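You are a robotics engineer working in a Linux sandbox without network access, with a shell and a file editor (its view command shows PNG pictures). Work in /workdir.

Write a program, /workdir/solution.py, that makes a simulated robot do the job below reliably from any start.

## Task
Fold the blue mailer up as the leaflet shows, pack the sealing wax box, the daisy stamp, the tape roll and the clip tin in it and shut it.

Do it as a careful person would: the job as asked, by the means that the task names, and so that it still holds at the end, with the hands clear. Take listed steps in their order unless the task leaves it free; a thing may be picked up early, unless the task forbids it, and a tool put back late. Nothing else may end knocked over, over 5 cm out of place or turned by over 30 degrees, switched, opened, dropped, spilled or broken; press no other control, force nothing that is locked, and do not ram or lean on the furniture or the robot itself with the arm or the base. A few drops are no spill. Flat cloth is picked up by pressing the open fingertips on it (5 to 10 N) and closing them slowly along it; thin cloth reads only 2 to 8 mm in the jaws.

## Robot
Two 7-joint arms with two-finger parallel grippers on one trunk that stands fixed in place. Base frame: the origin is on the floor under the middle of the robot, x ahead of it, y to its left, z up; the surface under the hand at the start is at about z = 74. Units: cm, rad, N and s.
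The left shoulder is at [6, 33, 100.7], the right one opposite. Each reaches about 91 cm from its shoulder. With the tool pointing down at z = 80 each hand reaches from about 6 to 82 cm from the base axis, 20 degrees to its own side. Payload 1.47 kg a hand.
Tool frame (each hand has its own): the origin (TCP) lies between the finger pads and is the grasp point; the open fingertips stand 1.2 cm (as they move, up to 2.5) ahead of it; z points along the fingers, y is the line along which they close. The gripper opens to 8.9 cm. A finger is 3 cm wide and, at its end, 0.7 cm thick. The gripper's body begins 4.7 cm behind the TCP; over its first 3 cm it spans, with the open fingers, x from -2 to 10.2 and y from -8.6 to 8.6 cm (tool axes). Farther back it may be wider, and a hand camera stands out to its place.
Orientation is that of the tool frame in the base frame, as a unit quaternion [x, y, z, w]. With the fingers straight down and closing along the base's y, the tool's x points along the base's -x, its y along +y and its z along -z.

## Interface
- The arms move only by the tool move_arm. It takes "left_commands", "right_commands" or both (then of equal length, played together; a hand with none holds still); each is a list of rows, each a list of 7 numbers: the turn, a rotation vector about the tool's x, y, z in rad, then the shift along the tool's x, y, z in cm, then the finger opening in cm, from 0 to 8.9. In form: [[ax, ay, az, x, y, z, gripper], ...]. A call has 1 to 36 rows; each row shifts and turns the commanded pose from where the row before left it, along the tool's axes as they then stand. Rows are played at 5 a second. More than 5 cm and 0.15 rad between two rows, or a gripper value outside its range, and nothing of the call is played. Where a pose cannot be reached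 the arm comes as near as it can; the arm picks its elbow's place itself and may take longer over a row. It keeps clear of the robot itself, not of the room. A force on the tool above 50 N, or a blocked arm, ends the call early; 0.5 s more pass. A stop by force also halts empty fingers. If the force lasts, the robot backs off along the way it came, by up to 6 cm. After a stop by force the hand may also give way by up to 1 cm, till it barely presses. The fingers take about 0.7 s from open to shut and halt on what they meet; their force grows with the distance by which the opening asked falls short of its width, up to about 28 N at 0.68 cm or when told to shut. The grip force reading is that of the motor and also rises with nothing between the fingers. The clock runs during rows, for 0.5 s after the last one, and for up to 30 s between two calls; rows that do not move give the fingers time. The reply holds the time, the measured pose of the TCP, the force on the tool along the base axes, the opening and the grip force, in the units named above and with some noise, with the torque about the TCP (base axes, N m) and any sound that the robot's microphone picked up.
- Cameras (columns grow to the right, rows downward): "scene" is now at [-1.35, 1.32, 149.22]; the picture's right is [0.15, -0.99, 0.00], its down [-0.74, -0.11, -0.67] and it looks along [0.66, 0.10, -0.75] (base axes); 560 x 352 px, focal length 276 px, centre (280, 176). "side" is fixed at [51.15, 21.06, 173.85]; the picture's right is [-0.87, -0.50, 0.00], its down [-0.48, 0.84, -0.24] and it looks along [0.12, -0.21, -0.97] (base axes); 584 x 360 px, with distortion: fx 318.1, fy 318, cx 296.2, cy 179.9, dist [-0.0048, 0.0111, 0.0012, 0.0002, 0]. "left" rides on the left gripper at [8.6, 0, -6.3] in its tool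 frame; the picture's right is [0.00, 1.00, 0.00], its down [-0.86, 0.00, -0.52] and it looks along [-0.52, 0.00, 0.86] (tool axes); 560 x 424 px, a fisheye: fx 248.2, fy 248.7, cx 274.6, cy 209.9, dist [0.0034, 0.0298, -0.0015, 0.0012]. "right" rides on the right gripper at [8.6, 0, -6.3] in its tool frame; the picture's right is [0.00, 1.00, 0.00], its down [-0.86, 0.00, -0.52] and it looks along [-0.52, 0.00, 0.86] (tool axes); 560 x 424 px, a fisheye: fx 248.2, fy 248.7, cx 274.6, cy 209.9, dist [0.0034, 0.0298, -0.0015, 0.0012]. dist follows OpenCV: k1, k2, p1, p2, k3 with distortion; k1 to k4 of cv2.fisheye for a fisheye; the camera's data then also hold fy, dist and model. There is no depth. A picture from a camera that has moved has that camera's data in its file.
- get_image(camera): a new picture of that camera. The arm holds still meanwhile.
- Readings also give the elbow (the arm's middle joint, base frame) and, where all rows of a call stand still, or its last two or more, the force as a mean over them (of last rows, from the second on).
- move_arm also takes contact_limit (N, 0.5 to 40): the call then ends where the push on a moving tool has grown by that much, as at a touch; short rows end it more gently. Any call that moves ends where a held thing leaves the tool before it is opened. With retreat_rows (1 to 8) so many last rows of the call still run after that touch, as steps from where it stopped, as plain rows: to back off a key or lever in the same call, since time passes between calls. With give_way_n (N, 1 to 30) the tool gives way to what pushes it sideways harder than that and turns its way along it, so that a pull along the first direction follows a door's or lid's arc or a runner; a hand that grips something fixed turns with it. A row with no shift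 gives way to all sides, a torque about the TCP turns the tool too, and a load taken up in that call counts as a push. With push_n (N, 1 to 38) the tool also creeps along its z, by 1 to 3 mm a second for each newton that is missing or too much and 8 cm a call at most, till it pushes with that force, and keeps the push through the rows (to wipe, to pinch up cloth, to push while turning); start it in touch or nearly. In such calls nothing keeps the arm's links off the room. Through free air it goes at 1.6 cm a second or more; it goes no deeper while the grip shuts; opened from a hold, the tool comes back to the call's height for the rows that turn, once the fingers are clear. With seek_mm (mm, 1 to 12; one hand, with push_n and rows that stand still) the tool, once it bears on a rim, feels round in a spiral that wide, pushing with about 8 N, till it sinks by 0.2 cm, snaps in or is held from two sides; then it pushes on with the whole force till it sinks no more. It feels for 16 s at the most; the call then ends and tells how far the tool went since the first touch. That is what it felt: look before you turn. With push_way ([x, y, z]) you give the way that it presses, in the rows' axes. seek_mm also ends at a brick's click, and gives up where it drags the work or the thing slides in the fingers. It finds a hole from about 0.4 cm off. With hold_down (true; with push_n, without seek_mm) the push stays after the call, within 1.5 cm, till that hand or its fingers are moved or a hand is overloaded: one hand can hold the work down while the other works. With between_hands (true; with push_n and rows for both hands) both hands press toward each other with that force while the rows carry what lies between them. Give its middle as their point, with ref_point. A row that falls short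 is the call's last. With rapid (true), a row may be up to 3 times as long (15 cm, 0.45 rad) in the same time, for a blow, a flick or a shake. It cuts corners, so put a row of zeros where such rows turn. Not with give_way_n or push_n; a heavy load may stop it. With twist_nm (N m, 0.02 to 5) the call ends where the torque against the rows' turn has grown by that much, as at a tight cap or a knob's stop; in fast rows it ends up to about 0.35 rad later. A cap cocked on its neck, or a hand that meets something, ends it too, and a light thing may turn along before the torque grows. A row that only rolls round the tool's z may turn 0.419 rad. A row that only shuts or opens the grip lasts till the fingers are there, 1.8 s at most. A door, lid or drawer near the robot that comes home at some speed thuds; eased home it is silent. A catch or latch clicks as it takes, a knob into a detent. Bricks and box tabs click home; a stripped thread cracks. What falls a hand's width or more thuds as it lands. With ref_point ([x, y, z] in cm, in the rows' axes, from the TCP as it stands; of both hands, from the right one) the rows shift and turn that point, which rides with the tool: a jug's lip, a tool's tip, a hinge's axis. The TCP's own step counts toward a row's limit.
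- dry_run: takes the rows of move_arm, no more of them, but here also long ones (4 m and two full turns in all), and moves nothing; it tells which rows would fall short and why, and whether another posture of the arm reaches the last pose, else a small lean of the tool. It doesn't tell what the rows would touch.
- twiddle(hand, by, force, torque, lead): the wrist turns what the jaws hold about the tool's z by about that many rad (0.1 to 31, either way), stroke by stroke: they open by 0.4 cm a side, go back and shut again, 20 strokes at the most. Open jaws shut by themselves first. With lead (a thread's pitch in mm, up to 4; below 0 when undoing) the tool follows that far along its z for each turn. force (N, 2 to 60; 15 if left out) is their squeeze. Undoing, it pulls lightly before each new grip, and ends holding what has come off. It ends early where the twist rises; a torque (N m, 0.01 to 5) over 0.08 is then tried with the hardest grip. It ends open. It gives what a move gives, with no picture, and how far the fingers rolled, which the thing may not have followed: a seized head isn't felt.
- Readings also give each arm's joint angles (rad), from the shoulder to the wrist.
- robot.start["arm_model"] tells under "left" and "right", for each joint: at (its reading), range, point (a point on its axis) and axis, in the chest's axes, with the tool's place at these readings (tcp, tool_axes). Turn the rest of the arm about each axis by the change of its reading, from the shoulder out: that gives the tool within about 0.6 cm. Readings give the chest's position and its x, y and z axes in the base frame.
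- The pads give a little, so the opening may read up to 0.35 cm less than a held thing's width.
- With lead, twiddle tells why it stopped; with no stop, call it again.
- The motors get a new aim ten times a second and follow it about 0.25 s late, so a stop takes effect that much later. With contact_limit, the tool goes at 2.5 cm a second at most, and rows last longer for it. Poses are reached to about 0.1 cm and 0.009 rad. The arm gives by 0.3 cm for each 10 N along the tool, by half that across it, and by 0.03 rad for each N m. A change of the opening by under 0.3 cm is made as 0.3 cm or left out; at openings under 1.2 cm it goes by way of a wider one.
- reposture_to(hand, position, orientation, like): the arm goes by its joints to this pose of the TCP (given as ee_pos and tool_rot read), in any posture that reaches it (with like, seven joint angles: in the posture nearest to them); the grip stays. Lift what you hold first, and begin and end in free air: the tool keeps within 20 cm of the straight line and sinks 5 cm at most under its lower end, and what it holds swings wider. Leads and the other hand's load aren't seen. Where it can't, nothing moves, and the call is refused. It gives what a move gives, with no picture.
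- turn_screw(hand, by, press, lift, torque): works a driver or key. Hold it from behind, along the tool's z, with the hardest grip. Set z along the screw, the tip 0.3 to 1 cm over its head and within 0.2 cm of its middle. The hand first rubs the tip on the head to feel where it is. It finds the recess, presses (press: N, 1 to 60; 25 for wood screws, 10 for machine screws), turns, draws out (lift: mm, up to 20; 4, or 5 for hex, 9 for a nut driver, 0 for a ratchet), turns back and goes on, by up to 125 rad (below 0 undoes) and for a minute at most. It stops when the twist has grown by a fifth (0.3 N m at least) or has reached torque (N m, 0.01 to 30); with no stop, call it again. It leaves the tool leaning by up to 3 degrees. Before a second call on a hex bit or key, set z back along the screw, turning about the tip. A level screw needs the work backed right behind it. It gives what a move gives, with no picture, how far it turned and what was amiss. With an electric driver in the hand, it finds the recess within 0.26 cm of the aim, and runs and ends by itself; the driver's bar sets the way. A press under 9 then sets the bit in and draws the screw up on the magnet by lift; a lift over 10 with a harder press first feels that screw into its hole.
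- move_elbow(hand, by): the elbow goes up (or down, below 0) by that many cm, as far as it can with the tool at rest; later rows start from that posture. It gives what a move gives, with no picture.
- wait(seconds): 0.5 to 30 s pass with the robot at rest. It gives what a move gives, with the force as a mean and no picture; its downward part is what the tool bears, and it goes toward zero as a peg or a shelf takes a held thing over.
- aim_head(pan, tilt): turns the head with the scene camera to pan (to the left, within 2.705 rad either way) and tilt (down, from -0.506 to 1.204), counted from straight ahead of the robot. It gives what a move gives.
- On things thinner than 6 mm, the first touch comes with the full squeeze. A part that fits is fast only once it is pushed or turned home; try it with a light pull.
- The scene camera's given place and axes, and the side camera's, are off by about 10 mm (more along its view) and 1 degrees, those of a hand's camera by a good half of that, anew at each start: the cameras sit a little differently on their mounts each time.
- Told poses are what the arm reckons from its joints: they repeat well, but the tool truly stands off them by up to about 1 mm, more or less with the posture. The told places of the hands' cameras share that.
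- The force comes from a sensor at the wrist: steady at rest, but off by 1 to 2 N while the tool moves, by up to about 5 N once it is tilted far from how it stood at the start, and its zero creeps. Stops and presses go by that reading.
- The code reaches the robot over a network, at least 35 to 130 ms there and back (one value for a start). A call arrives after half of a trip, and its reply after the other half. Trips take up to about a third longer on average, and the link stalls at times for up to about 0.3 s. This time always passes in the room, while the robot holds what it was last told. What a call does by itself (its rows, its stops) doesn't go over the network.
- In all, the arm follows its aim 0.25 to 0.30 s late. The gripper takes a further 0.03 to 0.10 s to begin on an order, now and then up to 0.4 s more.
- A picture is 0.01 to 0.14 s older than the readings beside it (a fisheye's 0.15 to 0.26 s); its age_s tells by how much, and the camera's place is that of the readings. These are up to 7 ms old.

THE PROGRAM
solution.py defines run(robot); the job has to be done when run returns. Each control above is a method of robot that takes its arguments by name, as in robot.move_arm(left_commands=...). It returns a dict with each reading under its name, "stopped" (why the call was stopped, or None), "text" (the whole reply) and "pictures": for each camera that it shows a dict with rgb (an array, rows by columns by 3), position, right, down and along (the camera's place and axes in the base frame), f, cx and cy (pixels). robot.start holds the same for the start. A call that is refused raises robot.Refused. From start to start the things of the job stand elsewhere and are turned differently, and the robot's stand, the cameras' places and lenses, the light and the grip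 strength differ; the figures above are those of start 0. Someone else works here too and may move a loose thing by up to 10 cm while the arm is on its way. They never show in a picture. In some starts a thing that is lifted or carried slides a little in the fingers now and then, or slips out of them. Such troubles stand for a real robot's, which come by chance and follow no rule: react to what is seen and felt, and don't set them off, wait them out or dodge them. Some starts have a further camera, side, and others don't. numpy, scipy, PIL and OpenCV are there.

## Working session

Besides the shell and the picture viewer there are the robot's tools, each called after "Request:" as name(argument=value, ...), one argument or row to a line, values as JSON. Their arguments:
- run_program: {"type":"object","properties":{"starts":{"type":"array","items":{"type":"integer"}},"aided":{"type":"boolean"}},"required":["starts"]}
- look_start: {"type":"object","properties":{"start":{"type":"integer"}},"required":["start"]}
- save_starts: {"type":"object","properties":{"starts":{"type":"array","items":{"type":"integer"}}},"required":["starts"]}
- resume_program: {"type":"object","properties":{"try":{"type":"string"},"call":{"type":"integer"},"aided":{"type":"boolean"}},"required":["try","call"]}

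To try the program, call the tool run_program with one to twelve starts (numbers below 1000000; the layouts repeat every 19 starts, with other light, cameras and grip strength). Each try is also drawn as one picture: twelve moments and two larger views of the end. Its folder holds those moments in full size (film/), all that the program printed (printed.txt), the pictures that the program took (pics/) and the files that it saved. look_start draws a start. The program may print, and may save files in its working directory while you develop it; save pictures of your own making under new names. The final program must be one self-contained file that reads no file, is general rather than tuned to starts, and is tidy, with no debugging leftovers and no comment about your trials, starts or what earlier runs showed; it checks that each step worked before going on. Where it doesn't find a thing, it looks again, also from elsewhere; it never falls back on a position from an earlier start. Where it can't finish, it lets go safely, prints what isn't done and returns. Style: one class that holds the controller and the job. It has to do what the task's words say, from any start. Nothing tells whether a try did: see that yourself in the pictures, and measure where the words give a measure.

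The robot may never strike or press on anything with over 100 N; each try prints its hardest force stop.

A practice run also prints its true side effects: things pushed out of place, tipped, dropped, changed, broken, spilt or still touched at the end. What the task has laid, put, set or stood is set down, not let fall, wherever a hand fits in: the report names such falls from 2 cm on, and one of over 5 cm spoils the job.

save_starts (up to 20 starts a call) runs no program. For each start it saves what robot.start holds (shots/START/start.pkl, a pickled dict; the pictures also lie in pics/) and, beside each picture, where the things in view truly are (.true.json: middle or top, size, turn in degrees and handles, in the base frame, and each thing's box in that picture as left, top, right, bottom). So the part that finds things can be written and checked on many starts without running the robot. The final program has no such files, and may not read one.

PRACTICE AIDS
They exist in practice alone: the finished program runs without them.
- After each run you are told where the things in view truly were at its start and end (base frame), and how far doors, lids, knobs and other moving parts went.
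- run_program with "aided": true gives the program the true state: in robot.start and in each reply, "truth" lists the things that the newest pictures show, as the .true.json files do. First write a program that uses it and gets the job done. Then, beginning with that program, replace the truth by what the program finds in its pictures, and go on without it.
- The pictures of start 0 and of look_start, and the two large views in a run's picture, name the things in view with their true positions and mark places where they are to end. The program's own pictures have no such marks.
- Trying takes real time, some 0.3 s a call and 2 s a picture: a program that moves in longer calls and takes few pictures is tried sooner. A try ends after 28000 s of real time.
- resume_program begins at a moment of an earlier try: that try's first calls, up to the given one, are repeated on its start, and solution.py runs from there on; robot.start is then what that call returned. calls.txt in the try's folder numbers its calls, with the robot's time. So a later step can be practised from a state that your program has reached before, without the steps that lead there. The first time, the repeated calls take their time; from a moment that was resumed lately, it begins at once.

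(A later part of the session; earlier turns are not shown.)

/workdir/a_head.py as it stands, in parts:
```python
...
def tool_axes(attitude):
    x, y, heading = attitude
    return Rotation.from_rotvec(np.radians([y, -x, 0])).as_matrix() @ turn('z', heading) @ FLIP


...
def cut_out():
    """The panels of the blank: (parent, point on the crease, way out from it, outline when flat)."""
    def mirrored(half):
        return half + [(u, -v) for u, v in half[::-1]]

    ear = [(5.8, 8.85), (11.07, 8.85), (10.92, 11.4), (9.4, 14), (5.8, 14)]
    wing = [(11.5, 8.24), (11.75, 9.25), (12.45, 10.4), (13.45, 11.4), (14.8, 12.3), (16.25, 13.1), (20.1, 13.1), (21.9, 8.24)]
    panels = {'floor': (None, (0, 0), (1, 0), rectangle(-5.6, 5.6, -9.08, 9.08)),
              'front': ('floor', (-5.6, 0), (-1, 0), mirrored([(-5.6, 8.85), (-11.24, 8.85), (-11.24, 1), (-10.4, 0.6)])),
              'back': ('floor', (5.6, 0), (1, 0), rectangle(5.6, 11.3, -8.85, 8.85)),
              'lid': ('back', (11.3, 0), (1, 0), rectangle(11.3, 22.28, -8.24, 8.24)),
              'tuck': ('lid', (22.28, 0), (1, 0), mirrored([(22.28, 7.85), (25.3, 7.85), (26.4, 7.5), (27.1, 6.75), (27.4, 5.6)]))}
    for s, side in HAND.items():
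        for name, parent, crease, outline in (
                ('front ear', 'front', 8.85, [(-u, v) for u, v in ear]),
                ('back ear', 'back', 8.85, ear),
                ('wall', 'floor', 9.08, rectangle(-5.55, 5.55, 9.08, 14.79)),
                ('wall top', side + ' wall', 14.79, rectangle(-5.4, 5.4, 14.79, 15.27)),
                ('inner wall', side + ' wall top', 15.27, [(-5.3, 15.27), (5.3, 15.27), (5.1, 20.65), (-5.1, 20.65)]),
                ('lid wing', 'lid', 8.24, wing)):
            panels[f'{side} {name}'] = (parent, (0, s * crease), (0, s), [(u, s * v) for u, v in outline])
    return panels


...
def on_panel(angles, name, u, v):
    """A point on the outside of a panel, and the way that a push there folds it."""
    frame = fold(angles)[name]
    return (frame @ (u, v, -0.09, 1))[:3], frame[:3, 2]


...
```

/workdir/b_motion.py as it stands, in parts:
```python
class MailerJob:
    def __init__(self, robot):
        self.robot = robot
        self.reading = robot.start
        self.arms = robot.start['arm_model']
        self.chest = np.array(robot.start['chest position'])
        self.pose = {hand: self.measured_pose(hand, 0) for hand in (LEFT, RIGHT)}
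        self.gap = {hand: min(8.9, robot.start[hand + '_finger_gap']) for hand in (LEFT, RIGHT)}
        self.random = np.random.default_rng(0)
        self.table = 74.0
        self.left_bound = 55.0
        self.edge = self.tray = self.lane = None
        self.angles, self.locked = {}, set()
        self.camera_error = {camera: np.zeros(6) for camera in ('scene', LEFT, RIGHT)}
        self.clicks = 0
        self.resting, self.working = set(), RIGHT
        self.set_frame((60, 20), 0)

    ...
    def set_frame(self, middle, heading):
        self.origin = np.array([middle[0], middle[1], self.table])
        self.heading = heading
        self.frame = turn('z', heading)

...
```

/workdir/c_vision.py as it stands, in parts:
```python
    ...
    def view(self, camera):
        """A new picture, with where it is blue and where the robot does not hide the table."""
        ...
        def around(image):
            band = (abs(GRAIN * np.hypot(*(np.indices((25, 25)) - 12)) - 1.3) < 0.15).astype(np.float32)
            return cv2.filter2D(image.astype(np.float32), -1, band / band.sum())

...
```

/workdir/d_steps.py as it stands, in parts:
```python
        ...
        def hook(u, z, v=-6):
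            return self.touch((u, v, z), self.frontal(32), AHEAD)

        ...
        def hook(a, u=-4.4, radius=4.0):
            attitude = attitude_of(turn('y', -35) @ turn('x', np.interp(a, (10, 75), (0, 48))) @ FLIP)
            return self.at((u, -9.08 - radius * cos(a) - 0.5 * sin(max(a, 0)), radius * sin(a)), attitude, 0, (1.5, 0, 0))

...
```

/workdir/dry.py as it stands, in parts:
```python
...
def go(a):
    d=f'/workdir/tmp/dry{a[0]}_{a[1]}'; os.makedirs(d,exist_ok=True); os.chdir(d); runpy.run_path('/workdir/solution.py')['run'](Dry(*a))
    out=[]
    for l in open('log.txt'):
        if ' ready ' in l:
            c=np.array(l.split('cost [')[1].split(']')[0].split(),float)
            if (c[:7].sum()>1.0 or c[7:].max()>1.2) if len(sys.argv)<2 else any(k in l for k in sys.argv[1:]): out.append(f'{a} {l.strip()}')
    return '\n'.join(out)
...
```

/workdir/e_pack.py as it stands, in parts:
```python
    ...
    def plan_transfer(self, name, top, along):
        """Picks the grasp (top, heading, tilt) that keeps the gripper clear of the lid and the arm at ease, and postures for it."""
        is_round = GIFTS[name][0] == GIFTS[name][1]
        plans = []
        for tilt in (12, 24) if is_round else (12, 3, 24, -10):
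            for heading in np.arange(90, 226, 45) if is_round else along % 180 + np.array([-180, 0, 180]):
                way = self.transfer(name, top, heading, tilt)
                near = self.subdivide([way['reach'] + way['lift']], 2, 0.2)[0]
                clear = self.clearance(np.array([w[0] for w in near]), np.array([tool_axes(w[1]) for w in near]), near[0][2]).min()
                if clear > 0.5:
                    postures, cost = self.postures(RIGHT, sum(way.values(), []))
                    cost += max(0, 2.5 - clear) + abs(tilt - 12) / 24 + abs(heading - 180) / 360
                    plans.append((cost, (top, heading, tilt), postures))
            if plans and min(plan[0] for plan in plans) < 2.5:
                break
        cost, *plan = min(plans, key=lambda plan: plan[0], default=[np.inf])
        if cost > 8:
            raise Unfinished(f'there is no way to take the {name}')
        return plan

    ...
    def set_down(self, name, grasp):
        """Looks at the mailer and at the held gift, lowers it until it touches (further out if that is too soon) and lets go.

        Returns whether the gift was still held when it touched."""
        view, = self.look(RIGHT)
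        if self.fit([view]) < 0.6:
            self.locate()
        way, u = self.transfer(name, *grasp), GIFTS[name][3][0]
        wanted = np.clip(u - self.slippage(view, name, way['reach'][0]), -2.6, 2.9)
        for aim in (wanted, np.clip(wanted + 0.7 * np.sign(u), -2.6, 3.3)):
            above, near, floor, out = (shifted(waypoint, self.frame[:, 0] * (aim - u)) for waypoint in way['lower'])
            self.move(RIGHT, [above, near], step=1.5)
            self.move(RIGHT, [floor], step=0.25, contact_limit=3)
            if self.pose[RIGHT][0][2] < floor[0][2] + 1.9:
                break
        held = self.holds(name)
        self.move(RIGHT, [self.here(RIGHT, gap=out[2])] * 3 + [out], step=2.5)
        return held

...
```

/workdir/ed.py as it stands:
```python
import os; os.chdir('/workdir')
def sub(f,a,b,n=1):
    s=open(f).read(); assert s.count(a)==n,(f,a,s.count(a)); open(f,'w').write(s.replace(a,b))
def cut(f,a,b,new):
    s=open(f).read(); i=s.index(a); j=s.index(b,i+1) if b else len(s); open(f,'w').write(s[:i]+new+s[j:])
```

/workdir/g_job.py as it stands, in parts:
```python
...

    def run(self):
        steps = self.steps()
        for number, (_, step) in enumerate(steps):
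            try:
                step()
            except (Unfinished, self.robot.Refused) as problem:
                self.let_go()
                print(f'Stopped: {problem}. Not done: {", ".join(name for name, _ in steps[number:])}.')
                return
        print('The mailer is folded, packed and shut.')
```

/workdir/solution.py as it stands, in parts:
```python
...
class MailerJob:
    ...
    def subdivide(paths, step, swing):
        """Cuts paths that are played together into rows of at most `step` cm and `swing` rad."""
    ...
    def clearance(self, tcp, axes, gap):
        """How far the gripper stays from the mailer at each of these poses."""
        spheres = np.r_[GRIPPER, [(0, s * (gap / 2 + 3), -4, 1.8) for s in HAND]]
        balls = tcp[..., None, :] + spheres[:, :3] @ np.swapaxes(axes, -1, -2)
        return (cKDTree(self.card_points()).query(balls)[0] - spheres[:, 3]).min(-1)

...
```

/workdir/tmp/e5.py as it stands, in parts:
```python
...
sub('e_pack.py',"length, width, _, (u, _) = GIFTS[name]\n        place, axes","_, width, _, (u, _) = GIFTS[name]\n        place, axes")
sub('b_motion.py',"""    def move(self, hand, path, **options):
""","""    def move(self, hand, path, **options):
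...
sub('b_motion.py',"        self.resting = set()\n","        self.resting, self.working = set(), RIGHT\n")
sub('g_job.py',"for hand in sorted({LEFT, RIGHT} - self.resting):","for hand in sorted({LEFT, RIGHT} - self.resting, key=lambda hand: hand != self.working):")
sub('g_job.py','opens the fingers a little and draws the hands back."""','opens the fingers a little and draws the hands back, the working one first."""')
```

```bash
cd /workdir; PYTHONPATH=. python3 - <<'E'
from ed import *
sub('b_motion.py', "self.set_frame((60, 20), 0)", "self.set_frame((0, 0), 0)")
sub('g_job.py', "            except (Unfinished, self.robot.Refused) as problem:", "            except Exception as problem:")
sub('g_job.py', "    def run(self):\n", '    def run(self):\n        """Takes the steps in turn; if one fails, for whatever reason, lets go and tells what is not done."""\n')
E
./mk; S='[(47.8,18)]' python3 dry.py 2>&1 | head -3; ./final; awk 'length>130 {print FILENAME": "length": "$0}' [a-g]_*.py
```

```text
cost: miss room ease wall inner low other | in out
   short ['move_both', 'move', 'roll_over'] right 3.4
   short ['move_both', 'move', 'roll_over'] right 6.5
a_head.py: 131:               'tuck': ('lid', (22.28, 0), (1, 0), mirrored([(22.28, 7.85), (25.3, 7.85), (26.4, 7.5), (27.1, 6.75), (27.4, 5.6)]))}
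c_vision.py: 144:         return local[..., :2] * (radius / off)[..., None] * (view['f'], view.get('fy', view['f'])) + (view['cx'], view['cy']), view['f'] / depth
c_vision.py: 131:             marks = (cv2.dilate(wood, np.ones((13, 13))) > 0.8) & (light < around(light) - 0.15) & (purple > around(purple) + 0.04)
d_steps.py: 134:         arc = [lift(a) for a in (*np.linspace(-5, 95, 15), *[95] * 8, *np.linspace(95, 20, 8))] + [hook(-16, 3), hook(-16, 14, -13.5)]
d_steps.py: 140:             place, way = on_panel({wall: 86.5 + 2.5 * s, name: angle}, name, np.interp(angle, (90, 150), (7.8, 6.9)) * t, (12.24 + out) * s)
d_steps.py: 133:                 held = [f'{hand} {name}' for name in ('wall', 'wall top', 'inner wall', 'front ear', 'back ear')] + ['front', 'back']
e_pack.py: 132:         """Picks the grasp (top, heading, tilt) that keeps the gripper clear of the lid and the arm at ease, and postures for it."""
e_pack.py: 131:                 clear = self.clearance(np.array([w[0] for w in near]), np.array([tool_axes(w[1]) for w in near]), near[0][2]).min()
e_pack.py: 140:         view = dict(view, position=tip + level @ (view['position'] - tip), **{key: level @ view[key] for key in ('right', 'down', 'along')})
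g_job.py: 135:             if all(abs(np.array([self.edge + 3.3, self.lane, -7]) - (*self.origin[:2], self.heading)) < slack * np.array([0.5, 1, 3])):
```

```bash
cd /workdir; ./mk; S='[(47.8,14),(47.8,15),(47.8,16),(47.8,17),(47.8,18),(47.8,19),(47.8,20),(47.8,22)]' python3 dry.py ready_for_side 2>&1 | grep -v "ready l"; ./final; for d in runs/062_start1*; do echo $d $(grep "^table" $d/log.txt | cut -c1-70) $(grep -m1 "ready_for_side ready r" $d/log.txt | cut -d' ' -f5-); done; grep -c short runs/062_start1*/log.txt
```

```text
cost: miss room ease wall inner low other | in out
The mailer is folded, packed and shut.
   short ['move_both', 'move', 'roll_over'] right 2.6
   short ['move_both', 'move', 'roll_over'] right 3.3
   short ['move_both', 'move', 'roll_over'] right 3.3
   short ['move_both', 'move', 'roll_over'] right 3.2
   short ['move_both', 'move', 'roll_over'] right 3.3
   short ['move_both', 'move', 'roll_over'] right 3.5
   short ['move_both', 'move', 'roll_over'] right 3.2
   short ['move_both', 'move', 'roll_over'] right 2.8
   short ['move_both', 'move', 'roll_over'] right 2.4
   short ['move_both', 'move', 'roll_over'] right 2.4
   short ['move_both', 'move', 'roll_over'] right 6.4
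   short ['move_both', 'move', 'roll_over'] right 7.1
   short ['move_both', 'move', 'roll_over'] right 7.4
   short ['move_both', 'move', 'roll_over'] right 7.4
   short ['move_both', 'move', 'roll_over'] right 7.4
   short ['move_both', 'move', 'roll_over'] right 7.4
   short ['move_both', 'move', 'roll_over'] right 7.4
   short ['move_both', 'move', 'roll_over'] right 7.4
   short ['move_both', 'move', 'roll_over'] right 7.4
   short ['move_both', 'move', 'roll_over'] right 7.4
   short ['move_both', 'move', 'roll_over'] right 7.4
   short ['move_both', 'move', 'roll_over'] right 7.4
   short ['move_both', 'move', 'roll_over'] right 7.4
   short ['move_both', 'move', 'roll_over'] right 7.4
   short ['move_both', 'move', 'roll_over'] right 7.4
   short ['move_both', 'move', 'roll_over'] right 7.4
   short ['move_both', 'move', 'roll_over'] right 7.4
   short ['move_both', 'move', 'roll_over'] right 7.4
   short ['move_both', 'move', 'roll_over'] right 7.4
   short ['move_both', 'move', 'roll_over'] right 7.4
   short ['move_both', 'move', 'grip_side'] right 7.0
   short ['move_both', 'move', 'grip_side'] right 6.1
   short ['move_both', 'move', 'grip_side'] right 5.0
   short ['move_both', 'move', 'grip_side'] right 5.0
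   short ['move_both', 'move', 'grip_side'] right 5.1
   short ['move_both', 'move', 'grip_side'] right 5.1
   short ['move_both', 'move', 'grip_side'] right 5.1
   short ['move_both', 'move', 'grip_side'] right 5.1
   short ['move_both', 'move', 'carry'] right 4.0
   short ['move_both', 'move', 'carry'] right 2.8
   short ['move_both', 'move', 'carry'] right 2.1
   short ['move_both', 'move', 'carry'] right 3.0
   short ['move_both', 'move', 'carry'] right 2.0
   short ['move_both', 'move', 'carry'] right 1.5
   short ['move_both', 'move', 'carry'] right 0.3
   short ['move_both', 'move', 'release_side'] right 0.3
   short ['move_both', 'move', 'release_side'] right 0.3
   short ['move_both', 'move', 'release_side'] right 0.3
   short ['move_both', 'move', 'release_side'] right 0.4
   short ['move_both', 'move', 'release_side'] right 0.4
   short ['move_both', 'move', 'release_side'] right 0.4
   short ['move_both', 'move', 'release_side'] right 0.4
The mailer is folded, packed and shut.
   short ['move_both', 'move', 'roll_over'] right 3.4
   short ['move_both', 'move', 'roll_over'] right 6.5
   short ['move_both', 'move', 'roll_over'] right 8.6
   short ['move_both', 'move', 'roll_over'] right 8.5
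   short ['move_both', 'move', 'roll_over'] right 8.4
   short ['move_both', 'move', 'roll_over'] right 8.5
   short ['move_both', 'move', 'roll_over'] right 8.3
   short ['move_both', 'move', 'roll_over'] right 8.1
   short ['move_both', 'move', 'roll_over'] right 8.0
   short ['move_both', 'move', 'roll_over'] right 8.0
   short ['move_both', 'move', 'roll_over'] right 8.6
   short ['move_both', 'move', 'roll_over'] right 7.1
   short ['move_both', 'move', 'roll_over'] right 5.5
   short ['move_both', 'move', 'roll_over'] right 5.6
   short ['move_both', 'move', 'roll_over'] right 5.6
   short ['move_both', 'move', 'roll_over'] right 5.6
   short ['move_both', 'move', 'roll_over'] right 5.6
   short ['move_both', 'move', 'roll_over'] right 5.6
   short ['move_both', 'move', 'roll_over'] right 5.0
   short ['move_both', 'move', 'roll_over'] right 4.2
   short ['move_both', 'move', 'roll_over'] right 3.2
   short ['move_both', 'move', 'roll_over'] right 2.0
   short ['move_both', 'move', 'roll_over'] right 2.3
   short ['move_both', 'move', 'roll_over'] right 2.3
   short ['move_both', 'move', 'roll_over'] right 2.3
   short ['move_both', 'move', 'roll_over'] right 2.4
   short ['move_both', 'move', 'roll_over'] right 2.4
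   short ['move_both', 'move', 'roll_over'] right 2.4
   short ['move_both', 'move', 'roll_over'] right 2.4
   short ['move_both', 'move', 'roll_over'] right 6.2
   short ['move_both', 'move', 'grip_side'] right 8.6
   short ['move_both', 'move', 'grip_side'] right 9.1
   short ['move_both', 'move', 'grip_side'] right 8.4
   short ['move_both', 'move', 'grip_side'] right 8.4
   short ['move_both', 'move', 'grip_side'] right 8.4
   short ['move_both', 'move', 'grip_side'] right 8.4
   short ['move_both', 'move', 'grip_side'] right 8.4
   short ['move_both', 'move', 'grip_side'] right 8.4
   short ['move_both', 'move', 'carry'] right 7.5
   short ['move_both', 'move', 'carry'] right 6.7
   short ['move_both', 'move', 'carry'] right 5.8
   short ['move_both', 'move', 'carry'] right 4.9
   short ['move_both', 'move', 'carry'] right 4.0
   short ['move_both', 'move', 'carry'] right 3.2
   short ['move_both', 'move', 'carry'] right 2.3
   short ['move_both', 'move', 'carry'] right 0.3
   short ['move_both', 'move', 'carry'] right 0.4
   short ['move_both', 'move', 'carry'] right 1.2
   short ['move_both', 'move', 'carry'] right 2.4
   short ['move_both', 'move', 'release_side'] right 2.3
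   short ['move_both', 'move', 'release_side'] right 2.3
   short ['move_both', 'move', 'release_side'] right 2.3
   short ['move_both', 'move', 'release_side'] right 2.2
   short ['move_both', 'move', 'release_side'] right 2.0
   short ['move_both', 'move', 'release_side'] right 1.1
   short ['move_both', 'move', 'release_side'] right 0.8
The mailer is folded, packed and shut.
The mailer is folded, packed and shut.
(47.8, 14) #122 ready_for_side ready r [-0.7 -0.6 1.7 2.6 0.2 0.3 1.1] off 0.0 cost [0.0 1.5 1.1 0.0 0.5 0.0 0.0 0.9 0.7]
(47.8, 15) #122 ready_for_side ready r [-0.7 -0.6 1.7 2.5 0.2 0.3 1.1] off 0.0 cost [0.0 1.5 1.1 0.0 0.5 0.0 0.0 1.1 0.7]
(47.8, 16) #122 ready_for_side ready r [-0.3 0.4 1.3 2.4 -1.4 0.9 2.1] off 0.0 cost [0.7 1.3 1.5 0.0 0.0 0.0 0.0 0.4 0.2]
(47.8, 17) #122 ready_for_side ready r [-0.2 0.4 1.3 2.3 -1.4 0.9 2.1] off 0.0 cost [0.3 1.2 1.2 0.0 0.0 0.0 0.0 0.4 0.2]
(47.8, 18) #122 ready_for_side ready r [-0.1 0.4 1.2 2.3 -1.4 0.9 2.1] off 0.0 cost [0.5 1.2 1.3 0.0 0.0 0.0 0.0 0.4 0.2]
(47.8, 19) #122 ready_for_side ready r [-0.1 0.4 1.2 2.3 -1.4 1.0 2.1] off 0.0 cost [0.2 1.1 1.0 0.0 0.0 0.0 0.0 0.4 0.2]
(47.8, 20) #122 ready_for_side ready r [-0.1 0.5 1.2 2.2 -1.4 1.0 2.1] off 0.0 cost [0.0 1.1 1.0 0.0 0.0 0.0 0.0 0.4 0.2]
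(47.8, 22) #122 ready_for_side ready r [0.0 0.5 1.1 2.2 -1.4 1.0 2.1] off 0.0 cost [0.0 1.0 0.9 0.0 0.0 0.0 0.0 0.4 0.2]
runs/062_start100 table 74.02413601349977 edge 52.81 lane 24.644886212932754 [2.0 0.7 -1.1 2.1 0.2 0.4 1.0] off 0.0 cost [0.0 0.0 0.4 0.0 0.8 0.0 0.0 0.4 0.1]
runs/062_start101 table 74.06413601349978 edge 47.76 lane 19.41309525310097 [0.8 0.6 0.5 2.0 1.9 -0.9 -1.0] off 0.0 cost [0.0 0.0 0.2 0.0 0.8 0.0 0.0 4.3 0.3]
runs/062_start102 table 73.99413601349977 edge 47.84 lane 12 [0.8 0.4 0.4 2.3 1.9 -0.7 -0.9] off 0.0 cost [0.0 0.0 0.3 0.0 0.7 0.0 0.0 3.7 0.2]
runs/062_start103 table 74.03413601349978 edge 52.71 lane 26.608108328187846 [2.0 0.8 -1.1 2.0 0.3 0.4 1.0] off 0.0 cost [0.0 0.0 0.0 0.0 0.9 0.0 0.0 0.4 0.1]
runs/062_start104 table 74.01413601349978 edge 47.76 lane 20.873237552089293 [2.2 0.6 -1.2 2.3 -0.1 0.3 1.3] off 0.0 cost [0.1 0.0 1.2 0.0 0.6 0.0 0.0 0.4 0.2]
runs/062_start105 table 74.01413601349978 edge 47.800000000000004 lane 27.42176894790448 [2.1 0.8 -1.1 2.1 0.2 0.5 1.1] off 0.0 cost [0.0 0.0 0.0 0.0 0.8 0.0 0.0 0.5 0.1]
runs/062_start106 table 74.04413601349978 edge 47.85 lane 19.476942520211058 [-0.2 0.8 1.4 2.2 -1.5 1.3 2.2] off 0.1 cost [0.0 0.8 0.0 0.0 0.0 0.0 0.0 0.5 0.3]
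runs/062_start107 table 74.03413601349978 edge 47.78 lane 21.9203906206621 [2.3 0.8 -1.3 2.3 0.5 0.4 0.8] off 0.0 cost [0.0 0.0 0.1 0.0 0.7 0.0 0.0 2.7 0.1]
runs/062_start108 table 74.04413601349978 edge 47.78 lane 14.99292258111818 [0.8 0.4 0.4 2.2 1.9 -0.8 -0.9] off 0.0 cost [0.0 0.0 0.2 0.0 0.7 0.0 0.0 3.9 0.3]
runs/062_start109 table 74.05413601349977 edge 47.79 lane 30.275435670179775 [2.0 0.8 -1.0 2.0 0.1 0.5 1.2] off 0.0 cost [0.0 0.0 0.2 0.0 0.8 0.0 0.8 0.4 0.1]
runs/062_start110 table 74.01413601349978 edge 52.78 lane 26.952820233279063 [-0.0 0.9 1.3 1.9 -1.6 1.3 2.0] off 0.1 cost [0.0 0.3 0.0 0.0 0.0 0.0 0.0 0.5 0.3]
runs/062_start111 table 74.08413601349977 edge 47.78 lane 21.177641984099875 [-0.1 0.5 1.2 2.2 -1.4 1.0 2.1] off 0.0 cost [1.5 1.1 1.5 0.0 0.0 0.0 0.0 0.4 0.2]
runs/062_start100/log.txt:0
runs/062_start101/log.txt:0
runs/062_start102/log.txt:0
runs/062_start103/log.txt:0
runs/062_start104/log.txt:0
runs/062_start105/log.txt:0
runs/062_start106/log.txt:0
runs/062_start107/log.txt:0
runs/062_start108/log.txt:0
runs/062_start109/log.txt:0
runs/062_start110/log.txt:0
runs/062_start111/log.txt:0
```

```bash
cd /workdir; PYTHONPATH=. python3 - <<'E'
from ed import *
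sub('a_head.py', """              'tuck': ('lid', (22.28, 0), (1, 0), mirrored([(22.28, 7.85), (25.3, 7.85), (26.4, 7.5), (27.1, 6.75), (27.4, 5.6)]))}""",
"""              'tuck': ('lid', (22.28, 0), (1, 0), mirrored(tuck))}""")
sub('a_head.py', "    panels = {'floor'", "    tuck = [(22.28, 7.85), (25.3, 7.85), (26.4, 7.5), (27.1, 6.75), (27.4, 5.6)]\n    panels = {'floor'")
sub('c_vision.py', "        return local[..., :2] * (radius / off)[..., None] * (view['f'], view.get('fy', view['f'])) + (view['cx'], view['cy']), view['f'] / depth",
"        focal = view['f'], view.get('fy', view['f'])\n        return local[..., :2] * (radius / off)[..., None] * focal + (view['cx'], view['cy']), view['f'] / depth")
sub('c_vision.py', "            marks = (cv2.dilate(wood, np.ones((13, 13))) > 0.8) & (light < around(light) - 0.15) & (purple > around(purple) + 0.04)",
"            ink = (light < around(light) - 0.15) & (purple > around(purple) + 0.04)\n            marks = ink & (cv2.dilate(wood, np.ones((13, 13))) > 0.8)")
sub('d_steps.py', "*np.linspace(95, 20, 8))] + [hook(-16, 3), hook(-16, 14, -13.5)]", "*np.linspace(95, 20, 8))]\n        arc += [hook(-16, 3), hook(-16, 14, -13.5)]")
sub('d_steps.py', "            place, way = on_panel({wall: 86.5 + 2.5 * s, name: angle}, name, np.interp(angle, (90, 150), (7.8, 6.9)) * t, (12.24 + out) * s)",
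"            u = np.interp(angle, (90, 150), (7.8, 6.9)) * t\n            place, way = on_panel({wall: 86.5 + 2.5 * s, name: angle}, name, u, (12.24 + out) * s)")
sub('d_steps.py', "'front ear', 'back ear')] + ['front', 'back']", "'front ear', 'back ear')]\n                held += ['front', 'back']")
sub('e_pack.py', '"""Picks the grasp (top, heading, tilt) that keeps the gripper clear of the lid and the arm at ease, and postures for it."""',
'"""The grasp (top, heading, tilt) that keeps the gripper clear of the lid and the arm at ease, and postures for it."""')
sub('e_pack.py', """                near = self.subdivide([way['reach'] + way['lift']], 2, 0.2)[0]
                clear = self.clearance(np.array([w[0] for w in near]), np.array([tool_axes(w[1]) for w in near]), near[0][2]).min()
""", """                places, attitudes, gaps = zip(*self.subdivide([way['reach'] + way['lift']], 2, 0.2)[0])
                clear = self.clearance(np.array(places), np.array([tool_axes(a) for a in attitudes]), gaps[0]).min()
""")
sub('e_pack.py', "        view = dict(view, position=tip + level @ (view['position'] - tip), **{key: level @ view[key] for key in ('right', 'down', 'along')})",
"        turned = {key: level @ view[key] for key in ('right', 'down', 'along')}\n        view = dict(view, position=tip + level @ (view['position'] - tip), **turned)")
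sub('g_job.py', "            if all(abs(np.array([self.edge + 3.3, self.lane, -7]) - (*self.origin[:2], self.heading)) < slack * np.array([0.5, 1, 3])):",
"            off = np.array([self.edge + 3.3, self.lane, -7]) - (*self.origin[:2], self.heading)\n            if all(abs(off) < slack * np.array([0.5, 1, 3])):")
sub('e_pack.py', "Looks at the mailer and at the held gift, lowers it until it touches (further out if that is too soon) and lets go.", "Looks at the mailer and the held gift, lowers it until it touches (further out if that is too soon) and lets go.")
E
./mk; S='[(47.8,25),(52.8,27)]' python3 dry.py 2>&1 | head -4; ./final; awk 'length>130' solution.py | wc -l; grep -c "dev\|Dev" solution.py; mkdir -p bak12; cp [a-g]_*.py z_main.py solution.py bak12/; tail -25 solution.py
```

```text
cost: miss room ease wall inner low other | in out
The mailer is folded, packed and shut.
The mailer is folded, packed and shut.
(47.8, 25) #62 fold_back ready l [0.8 0.2 -0.5 2.1 0.1 0.6 -1.5] off 0.0 cost [0.0 0.8 1.0 0.0 0.0 0.0 0.0 0.3 0.6]
0
0
        """Sets down what a hand holds, opens the fingers a little and draws the hands back, the working one first."""
        for hand in sorted({LEFT, RIGHT} - self.resting, key=lambda hand: hand != self.working):
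            with suppress(Unfinished, self.robot.Refused):
                gap = self.reading[hand + '_finger_gap']
                if self.gap[hand] == 0 and gap > 2:
                    self.move(hand, [self.here(hand, (0, 0, -15))], step=0.4, contact_limit=3)
                self.move(hand, [self.here(hand, gap=min(8.9, gap + 1.5))] * 3)
                back = -7 * tool_axes(self.pose[hand][1])[:, 2]
                self.move(hand, [self.here(hand, back), self.here(hand, back + (0, 0, 12))], step=0.6, contact_limit=8)

    def run(self):
        """Takes the steps in turn; if one fails, for whatever reason, lets go and tells what is not done."""
        steps = self.steps()
        for number, (_, step) in enumerate(steps):
            try:
                step()
            except Exception as problem:
                self.let_go()
                print(f'Stopped: {problem}. Not done: {", ".join(name for name, _ in steps[number:])}.')
                return
        print('The mailer is folded, packed and shut.')


def run(robot):
    MailerJob(robot).run()
```

Request:
run_program(
  starts=[112,113,114,115,116,117,118,119,120,121,122,123],
)

```text
start 112: the program ran to its end; ended at 531 s after 282 calls; force stops 0; side effects: none; picture: runs/064_start112/film.png
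truly, at the start (base frame, cm): blue mailer middle [60.5, 23.2, 74.1], turned -60.0 degrees; sealing wax box middle [66.9, -16.2, 75.4], turned -82.0 degrees; blue mailer inside top [60.9, 23.4, 74.2], turned -60.0 degrees; daisy stamp middle [56.9, -7.6, 75.5], turned -175.0 degrees; tape roll middle [64.8, -5.9, 75.4], turned -168.0 degrees; clip tin middle [59.2, -18.3, 75.4], turned -153.0 degrees; blue mailer left front ear middle [47.6, 28.8, 74.1], turned to -0.0 degrees (shut 90.0, open 0.0); blue mailer front wall middle [53.2, 19.0, 74.1], turned to 0.0 degrees (shut 90.0, open 0.0); blue mailer left outer wall middle [54.5, 33.5, 74.1], turned to -0.0 degrees (shut 90.0, open 0.0); blue mailer left wall top middle [52.9, 36.2, 74.1], turned to 0.0 degrees (shut 90.0, open 0.0); blue mailer left inner wall middle [51.4, 38.8, 74.1], turned to 0.0 degrees (shut 90.0, open 0.0); blue mailer right front ear middle [59.1, 9.3, 74.1], turned to -0.0 degrees (shut 90.0, open 0.0); blue mailer left back ear middle [62.0, 37.2, 74.1], turned to 0.0 degrees (shut 90.0, open 0.0); blue mailer back wall middle [67.8, 27.5, 74.1], turned to -0.0 degrees (shut 90.0, open 0.0); blue mailer right outer wall middle [66.5, 12.9, 74.1], turned to -0.0 degrees (shut 90.0, open 0.0); blue mailer right wall top middle [68.1, 10.3, 74.1], turned to 0.0 degrees (shut 90.0, open 0.0)
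truly, at the end (base frame, cm): blue mailer middle [54.2, 15.4, 74.1], turned -91.0 degrees; sealing wax box middle [55.0, 11.0, 75.2], turned -1.0 degrees; blue mailer inside top [54.6, 15.4, 74.2], turned -91.0 degrees; daisy stamp middle [59.9, -13.5, 75.5], turned -174.0 degrees; tape roll middle [64.8, -5.9, 75.4], turned -168.0 degrees; clip tin middle [59.3, -18.4, 75.4], turned -153.0 degrees; blue mailer left lid wing middle [61.1, 25.7, 85.4], turned to -1.2 degrees (shut 90.0, open 0.0); blue mailer tuck flap middle [62.4, 15.3, 93.1], turned to 1.4 degrees (shut 90.0, open 0.0); blue mailer left wall top middle [54.3, 24.2, 79.8], turned to 88.6 degrees (shut 90.0, open 0.0); blue mailer right lid wing middle [60.8, 4.9, 85.4], turned to 1.2 degrees (shut 90.0, open 0.0); blue mailer lid middle [60.9, 15.3, 85.2], turned to -10.0 degrees (shut 90.0, open 0.0); blue mailer left outer wall middle [54.3, 24.5, 77.0], turned to 89.5 degrees (shut 90.0, open 0.0); blue mailer left inner wall middle [54.3, 23.9, 77.0], turned to 90.7 degrees (shut 90.0, open 0.0); blue mailer left front ear middle [51.2, 24.2, 76.8], turned to 89.5 degrees (shut 90.0, open 0.0); blue mailer left back ear middle [57.5, 24.2, 76.8], turned to 89.5 degrees (shut 90.0, open 0.0); gift tray middle [62.1, -12.6, 74.6], turned -168.0 degrees
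truly, parts that move: blue mailer left front ear turns from 90 (shut) to 0 (open) degrees: -0 at the start, -59.4 to 164.9 on the way, 89.5 at the end; blue mailer front wall turns from 90 (shut) to 0 (open) degrees: 0 at the start, 0 to 157.6 on the way, 90.9 at the end; blue mailer left outer wall turns from 90 (shut) to 0 (open) degrees: -0 at the start, -0 to 90.4 on the way, 89.5 at the end; blue mailer left wall top turns from 90 (shut) to 0 (open) degrees: 0 at the start, 0 to 103 on the way, 88.6 at the end; blue mailer left inner wall turns from 90 (shut) to 0 (open) degrees: 0 at the start, 0 to 99.5 on the way, 90.7 at the end; blue mailer right front ear turns from 90 (shut) to 0 (open) degrees: -0 at the start, -59.4 to 162.9 on the way, 89.5 at the end; blue mailer left back ear turns from 90 (shut) to 0 (open) degrees: 0 at the start, -30.4 to 159.2 on the way, 89.5 at the end; blue mailer back wall turns from 90 (shut) to 0 (open) degrees: -0 at the start, -0 to 158 on the way, 89.2 at the end
Stopped: the daisy stamp could not be put into the mailer. Not done: packing, the lid's wings, creasing the lid, the tuck flap, shutting the lid.

start 113: the program ran to its end; ended at 702 s after 360 calls; force stops 0; side effects: none; picture: runs/064_start113/film.png
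truly, at the start (base frame, cm): blue mailer middle [62.0, 23.6, 74.1], turned -93.0 degrees; sealing wax box middle [58.8, -11.4, 75.4], turned 163.0 degrees; blue mailer inside top [62.4, 23.6, 74.2], turned -93.0 degrees; daisy stamp middle [70.8, -6.0, 75.5], turned 70.0 degrees; tape roll middle [69.1, -13.8, 75.4], turned 77.0 degrees; clip tin middle [60.1, -3.5, 75.4], turned 92.0 degrees; blue mailer front wall middle [53.6, 24.0, 74.1], turned to 0.0 degrees (shut 90.0, open 0.0); blue mailer right front ear middle [53.2, 12.7, 74.1], turned to -0.0 degrees (shut 90.0, open 0.0); blue mailer left front ear middle [54.3, 35.3, 74.1], turned to -0.0 degrees (shut 90.0, open 0.0); blue mailer right outer wall middle [61.5, 11.7, 74.1], turned to -0.0 degrees (shut 90.0, open 0.0); blue mailer left outer wall middle [62.6, 35.5, 74.1], turned to -0.0 degrees (shut 90.0, open 0.0); blue mailer right wall top middle [61.3, 8.6, 74.1], turned to 0.0 degrees (shut 90.0, open 0.0); blue mailer left wall top middle [62.7, 38.6, 74.1], turned to 0.0 degrees (shut 90.0, open 0.0); blue mailer right inner wall middle [61.2, 5.6, 74.1], turned to 0.0 degrees (shut 90.0, open 0.0); blue mailer back wall middle [70.5, 23.2, 74.1], turned to -0.0 degrees (shut 90.0, open 0.0); blue mailer left inner wall middle [62.8, 41.7, 74.1], turned to 0.0 degrees (shut 90.0, open 0.0)
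truly, at the end (base frame, cm): blue mailer middle [56.8, 19.0, 74.1], turned -90.0 degrees; sealing wax box middle [57.1, 14.6, 75.2], turned 180.0 degrees; blue mailer inside top [57.2, 19.0, 74.2], turned -90.0 degrees; daisy stamp middle [54.7, 18.7, 75.3], turned 0.0 degrees; tape roll middle [54.5, 23.5, 75.2], turned 74.0 degrees; clip tin middle [59.3, 21.3, 75.2], turned 136.0 degrees; blue mailer right wall top middle [56.7, 10.2, 79.8], turned to 88.3 degrees (shut 90.0, open 0.0); blue mailer left wall top middle [56.8, 27.9, 79.8], turned to 88.0 degrees (shut 90.0, open 0.0); blue mailer right lid wing middle [56.6, 11.0, 77.5], turned to 95.8 degrees (shut 90.0, open 0.0); blue mailer right front ear middle [53.5, 10.2, 76.8], turned to 89.5 degrees (shut 90.0, open 0.0); blue mailer left lid wing middle [56.7, 27.1, 77.5], turned to 94.7 degrees (shut 90.0, open 0.0); blue mailer left front ear middle [53.6, 27.9, 76.8], turned to 89.5 degrees (shut 90.0, open 0.0); blue mailer right outer wall middle [56.7, 9.9, 77.0], turned to 89.6 degrees (shut 90.0, open 0.0); blue mailer left outer wall middle [56.8, 28.1, 77.0], turned to 89.6 degrees (shut 90.0, open 0.0); blue mailer right inner wall middle [56.7, 10.4, 77.0], turned to 91.8 degrees (shut 90.0, open 0.0); blue mailer left inner wall middle [56.8, 27.7, 77.0], turned to 92.1 degrees (shut 90.0, open 0.0)
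truly, parts that move: blue mailer front wall turns from 90 (shut) to 0 (open) degrees: 0 at the start, 0 to 161.1 on the way, 89.5 at the end; blue mailer right front ear turns from 90 (shut) to 0 (open) degrees: -0 at the start, -71.4 to 160.1 on the way, 89.5 at the end; blue mailer left front ear turns from 90 (shut) to 0 (open) degrees: -0 at the start, -71.4 to 165.5 on the way, 89.5 at the end; blue mailer right outer wall turns from 90 (shut) to 0 (open) degrees: -0 at the start, -0 to 90.4 on the way, 89.6 at the end; blue mailer left outer wall turns from 90 (shut) to 0 (open) degrees: -0 at the start, -0 to 90.4 on the way, 89.6 at the end; blue mailer right wall top turns from 90 (shut) to 0 (open) degrees: 0 at the start, 0 to 102.7 on the way, 88.3 at the end; blue mailer left wall top turns from 90 (shut) to 0 (open) degrees: 0 at the start, 0 to 102.8 on the way, 88 at the end; blue mailer right inner wall turns from 90 (shut) to 0 (open) degrees: 0 at the start, 0 to 106.8 on the way, 91.8 at the end
The mailer is folded, packed and shut.

start 114: the program ran to its end; ended at 693 s after 360 calls; force stops 1, the hardest at 50 N; side effects: none; picture: runs/064_start114/film.png
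truly, at the start (base frame, cm): blue mailer middle [58.6, 23.9, 74.1], turned -88.0 degrees; sealing wax box middle [76.2, -18.1, 75.4], turned -88.0 degrees; blue mailer inside top [59.0, 23.9, 74.2], turned -88.0 degrees; daisy stamp middle [67.2, -8.5, 75.5], turned 179.0 degrees; tape roll middle [75.1, -7.7, 75.4], turned -174.0 degrees; clip tin middle [68.3, -19.5, 75.4], turned -159.0 degrees; blue mailer right front ear middle [50.8, 12.2, 74.1], turned to -0.0 degrees (shut 90.0, open 0.0); blue mailer front wall middle [50.1, 23.5, 74.1], turned to 0.0 degrees (shut 90.0, open 0.0); blue mailer right outer wall middle [59.1, 11.9, 74.1], turned to -0.0 degrees (shut 90.0, open 0.0); blue mailer right wall top middle [59.2, 8.8, 74.1], turned to 0.0 degrees (shut 90.0, open 0.0); blue mailer right inner wall middle [59.3, 5.8, 74.1], turned to 0.0 degrees (shut 90.0, open 0.0); blue mailer left front ear middle [49.8, 34.8, 74.1], turned to -0.0 degrees (shut 90.0, open 0.0); gift tray middle [71.8, -14.1, 74.6], turned -174.0 degrees
truly, at the end (base frame, cm): blue mailer middle [57.3, 15.1, 74.1], turned -89.0 degrees; sealing wax box middle [58.6, 10.6, 75.2], turned -177.0 degrees; blue mailer inside top [57.7, 15.1, 74.2], turned -89.0 degrees; daisy stamp middle [55.2, 14.6, 75.3], turned -178.0 degrees; tape roll middle [54.7, 19.2, 75.2], turned -180.0 degrees; clip tin middle [59.9, 17.4, 75.2], turned -150.0 degrees; blue mailer left wall top middle [57.1, 24.0, 79.8], turned to 88.6 degrees (shut 90.0, open 0.0); blue mailer right wall top middle [57.5, 6.2, 79.8], turned to 90.2 degrees (shut 90.0, open 0.0); blue mailer left lid wing middle [57.1, 23.2, 77.5], turned to 95.2 degrees (shut 90.0, open 0.0); blue mailer left front ear middle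 [54.0, 23.9, 76.8], turned to 89.5 degrees (shut 90.0, open 0.0); blue mailer right front ear middle [54.3, 6.2, 76.8], turned to 89.5 degrees (shut 90.0, open 0.0); blue mailer left outer wall middle [57.1, 24.2, 77.0], turned to 89.6 degrees (shut 90.0, open 0.0); blue mailer right lid wing middle [57.4, 7.0, 77.5], turned to 93.5 degrees (shut 90.0, open 0.0); blue mailer right outer wall middle [57.5, 6.0, 77.0], turned to 89.6 degrees (shut 90.0, open 0.0); blue mailer left inner wall middle [57.1, 23.7, 77.0], turned to 91.4 degrees (shut 90.0, open 0.0); blue mailer right inner wall middle [57.5, 6.5, 77.0], turned to 90.0 degrees (shut 90.0, open 0.0)
truly, parts that move: blue mailer right front ear turns from 90 (shut) to 0 (open) degrees: -0 at the start, -71.3 to 159.4 on the way, 89.5 at the end; blue mailer front wall turns from 90 (shut) to 0 (open) degrees: 0 at the start, 0 to 160.9 on the way, 89.4 at the end; blue mailer right outer wall turns from 90 (shut) to 0 (open) degrees: -0 at the start, -0 to 90.4 on the way, 89.6 at the end; blue mailer right wall top turns from 90 (shut) to 0 (open) degrees: 0 at the start, 0 to 102.5 on the way, 90.2 at the end; blue mailer right inner wall turns from 90 (shut) to 0 (open) degrees: 0 at the start, 0 to 106.3 on the way, 90 at the end; blue mailer left front ear turns from 90 (shut) to 0 (open) degrees: -0 at the start, -71.3 to 164.6 on the way, 89.5 at the end; blue mailer left inner wall turns from 90 (shut) to 0 (open) degrees: 0 at the start, -0.1 to 104.6 on the way, 91.4 at the end; blue mailer left wall top turns from 90 (shut) to 0 (open) degrees: 0 at the start, 0 to 102.3 on the way, 88.6 at the end
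The mailer is folded, packed and shut.

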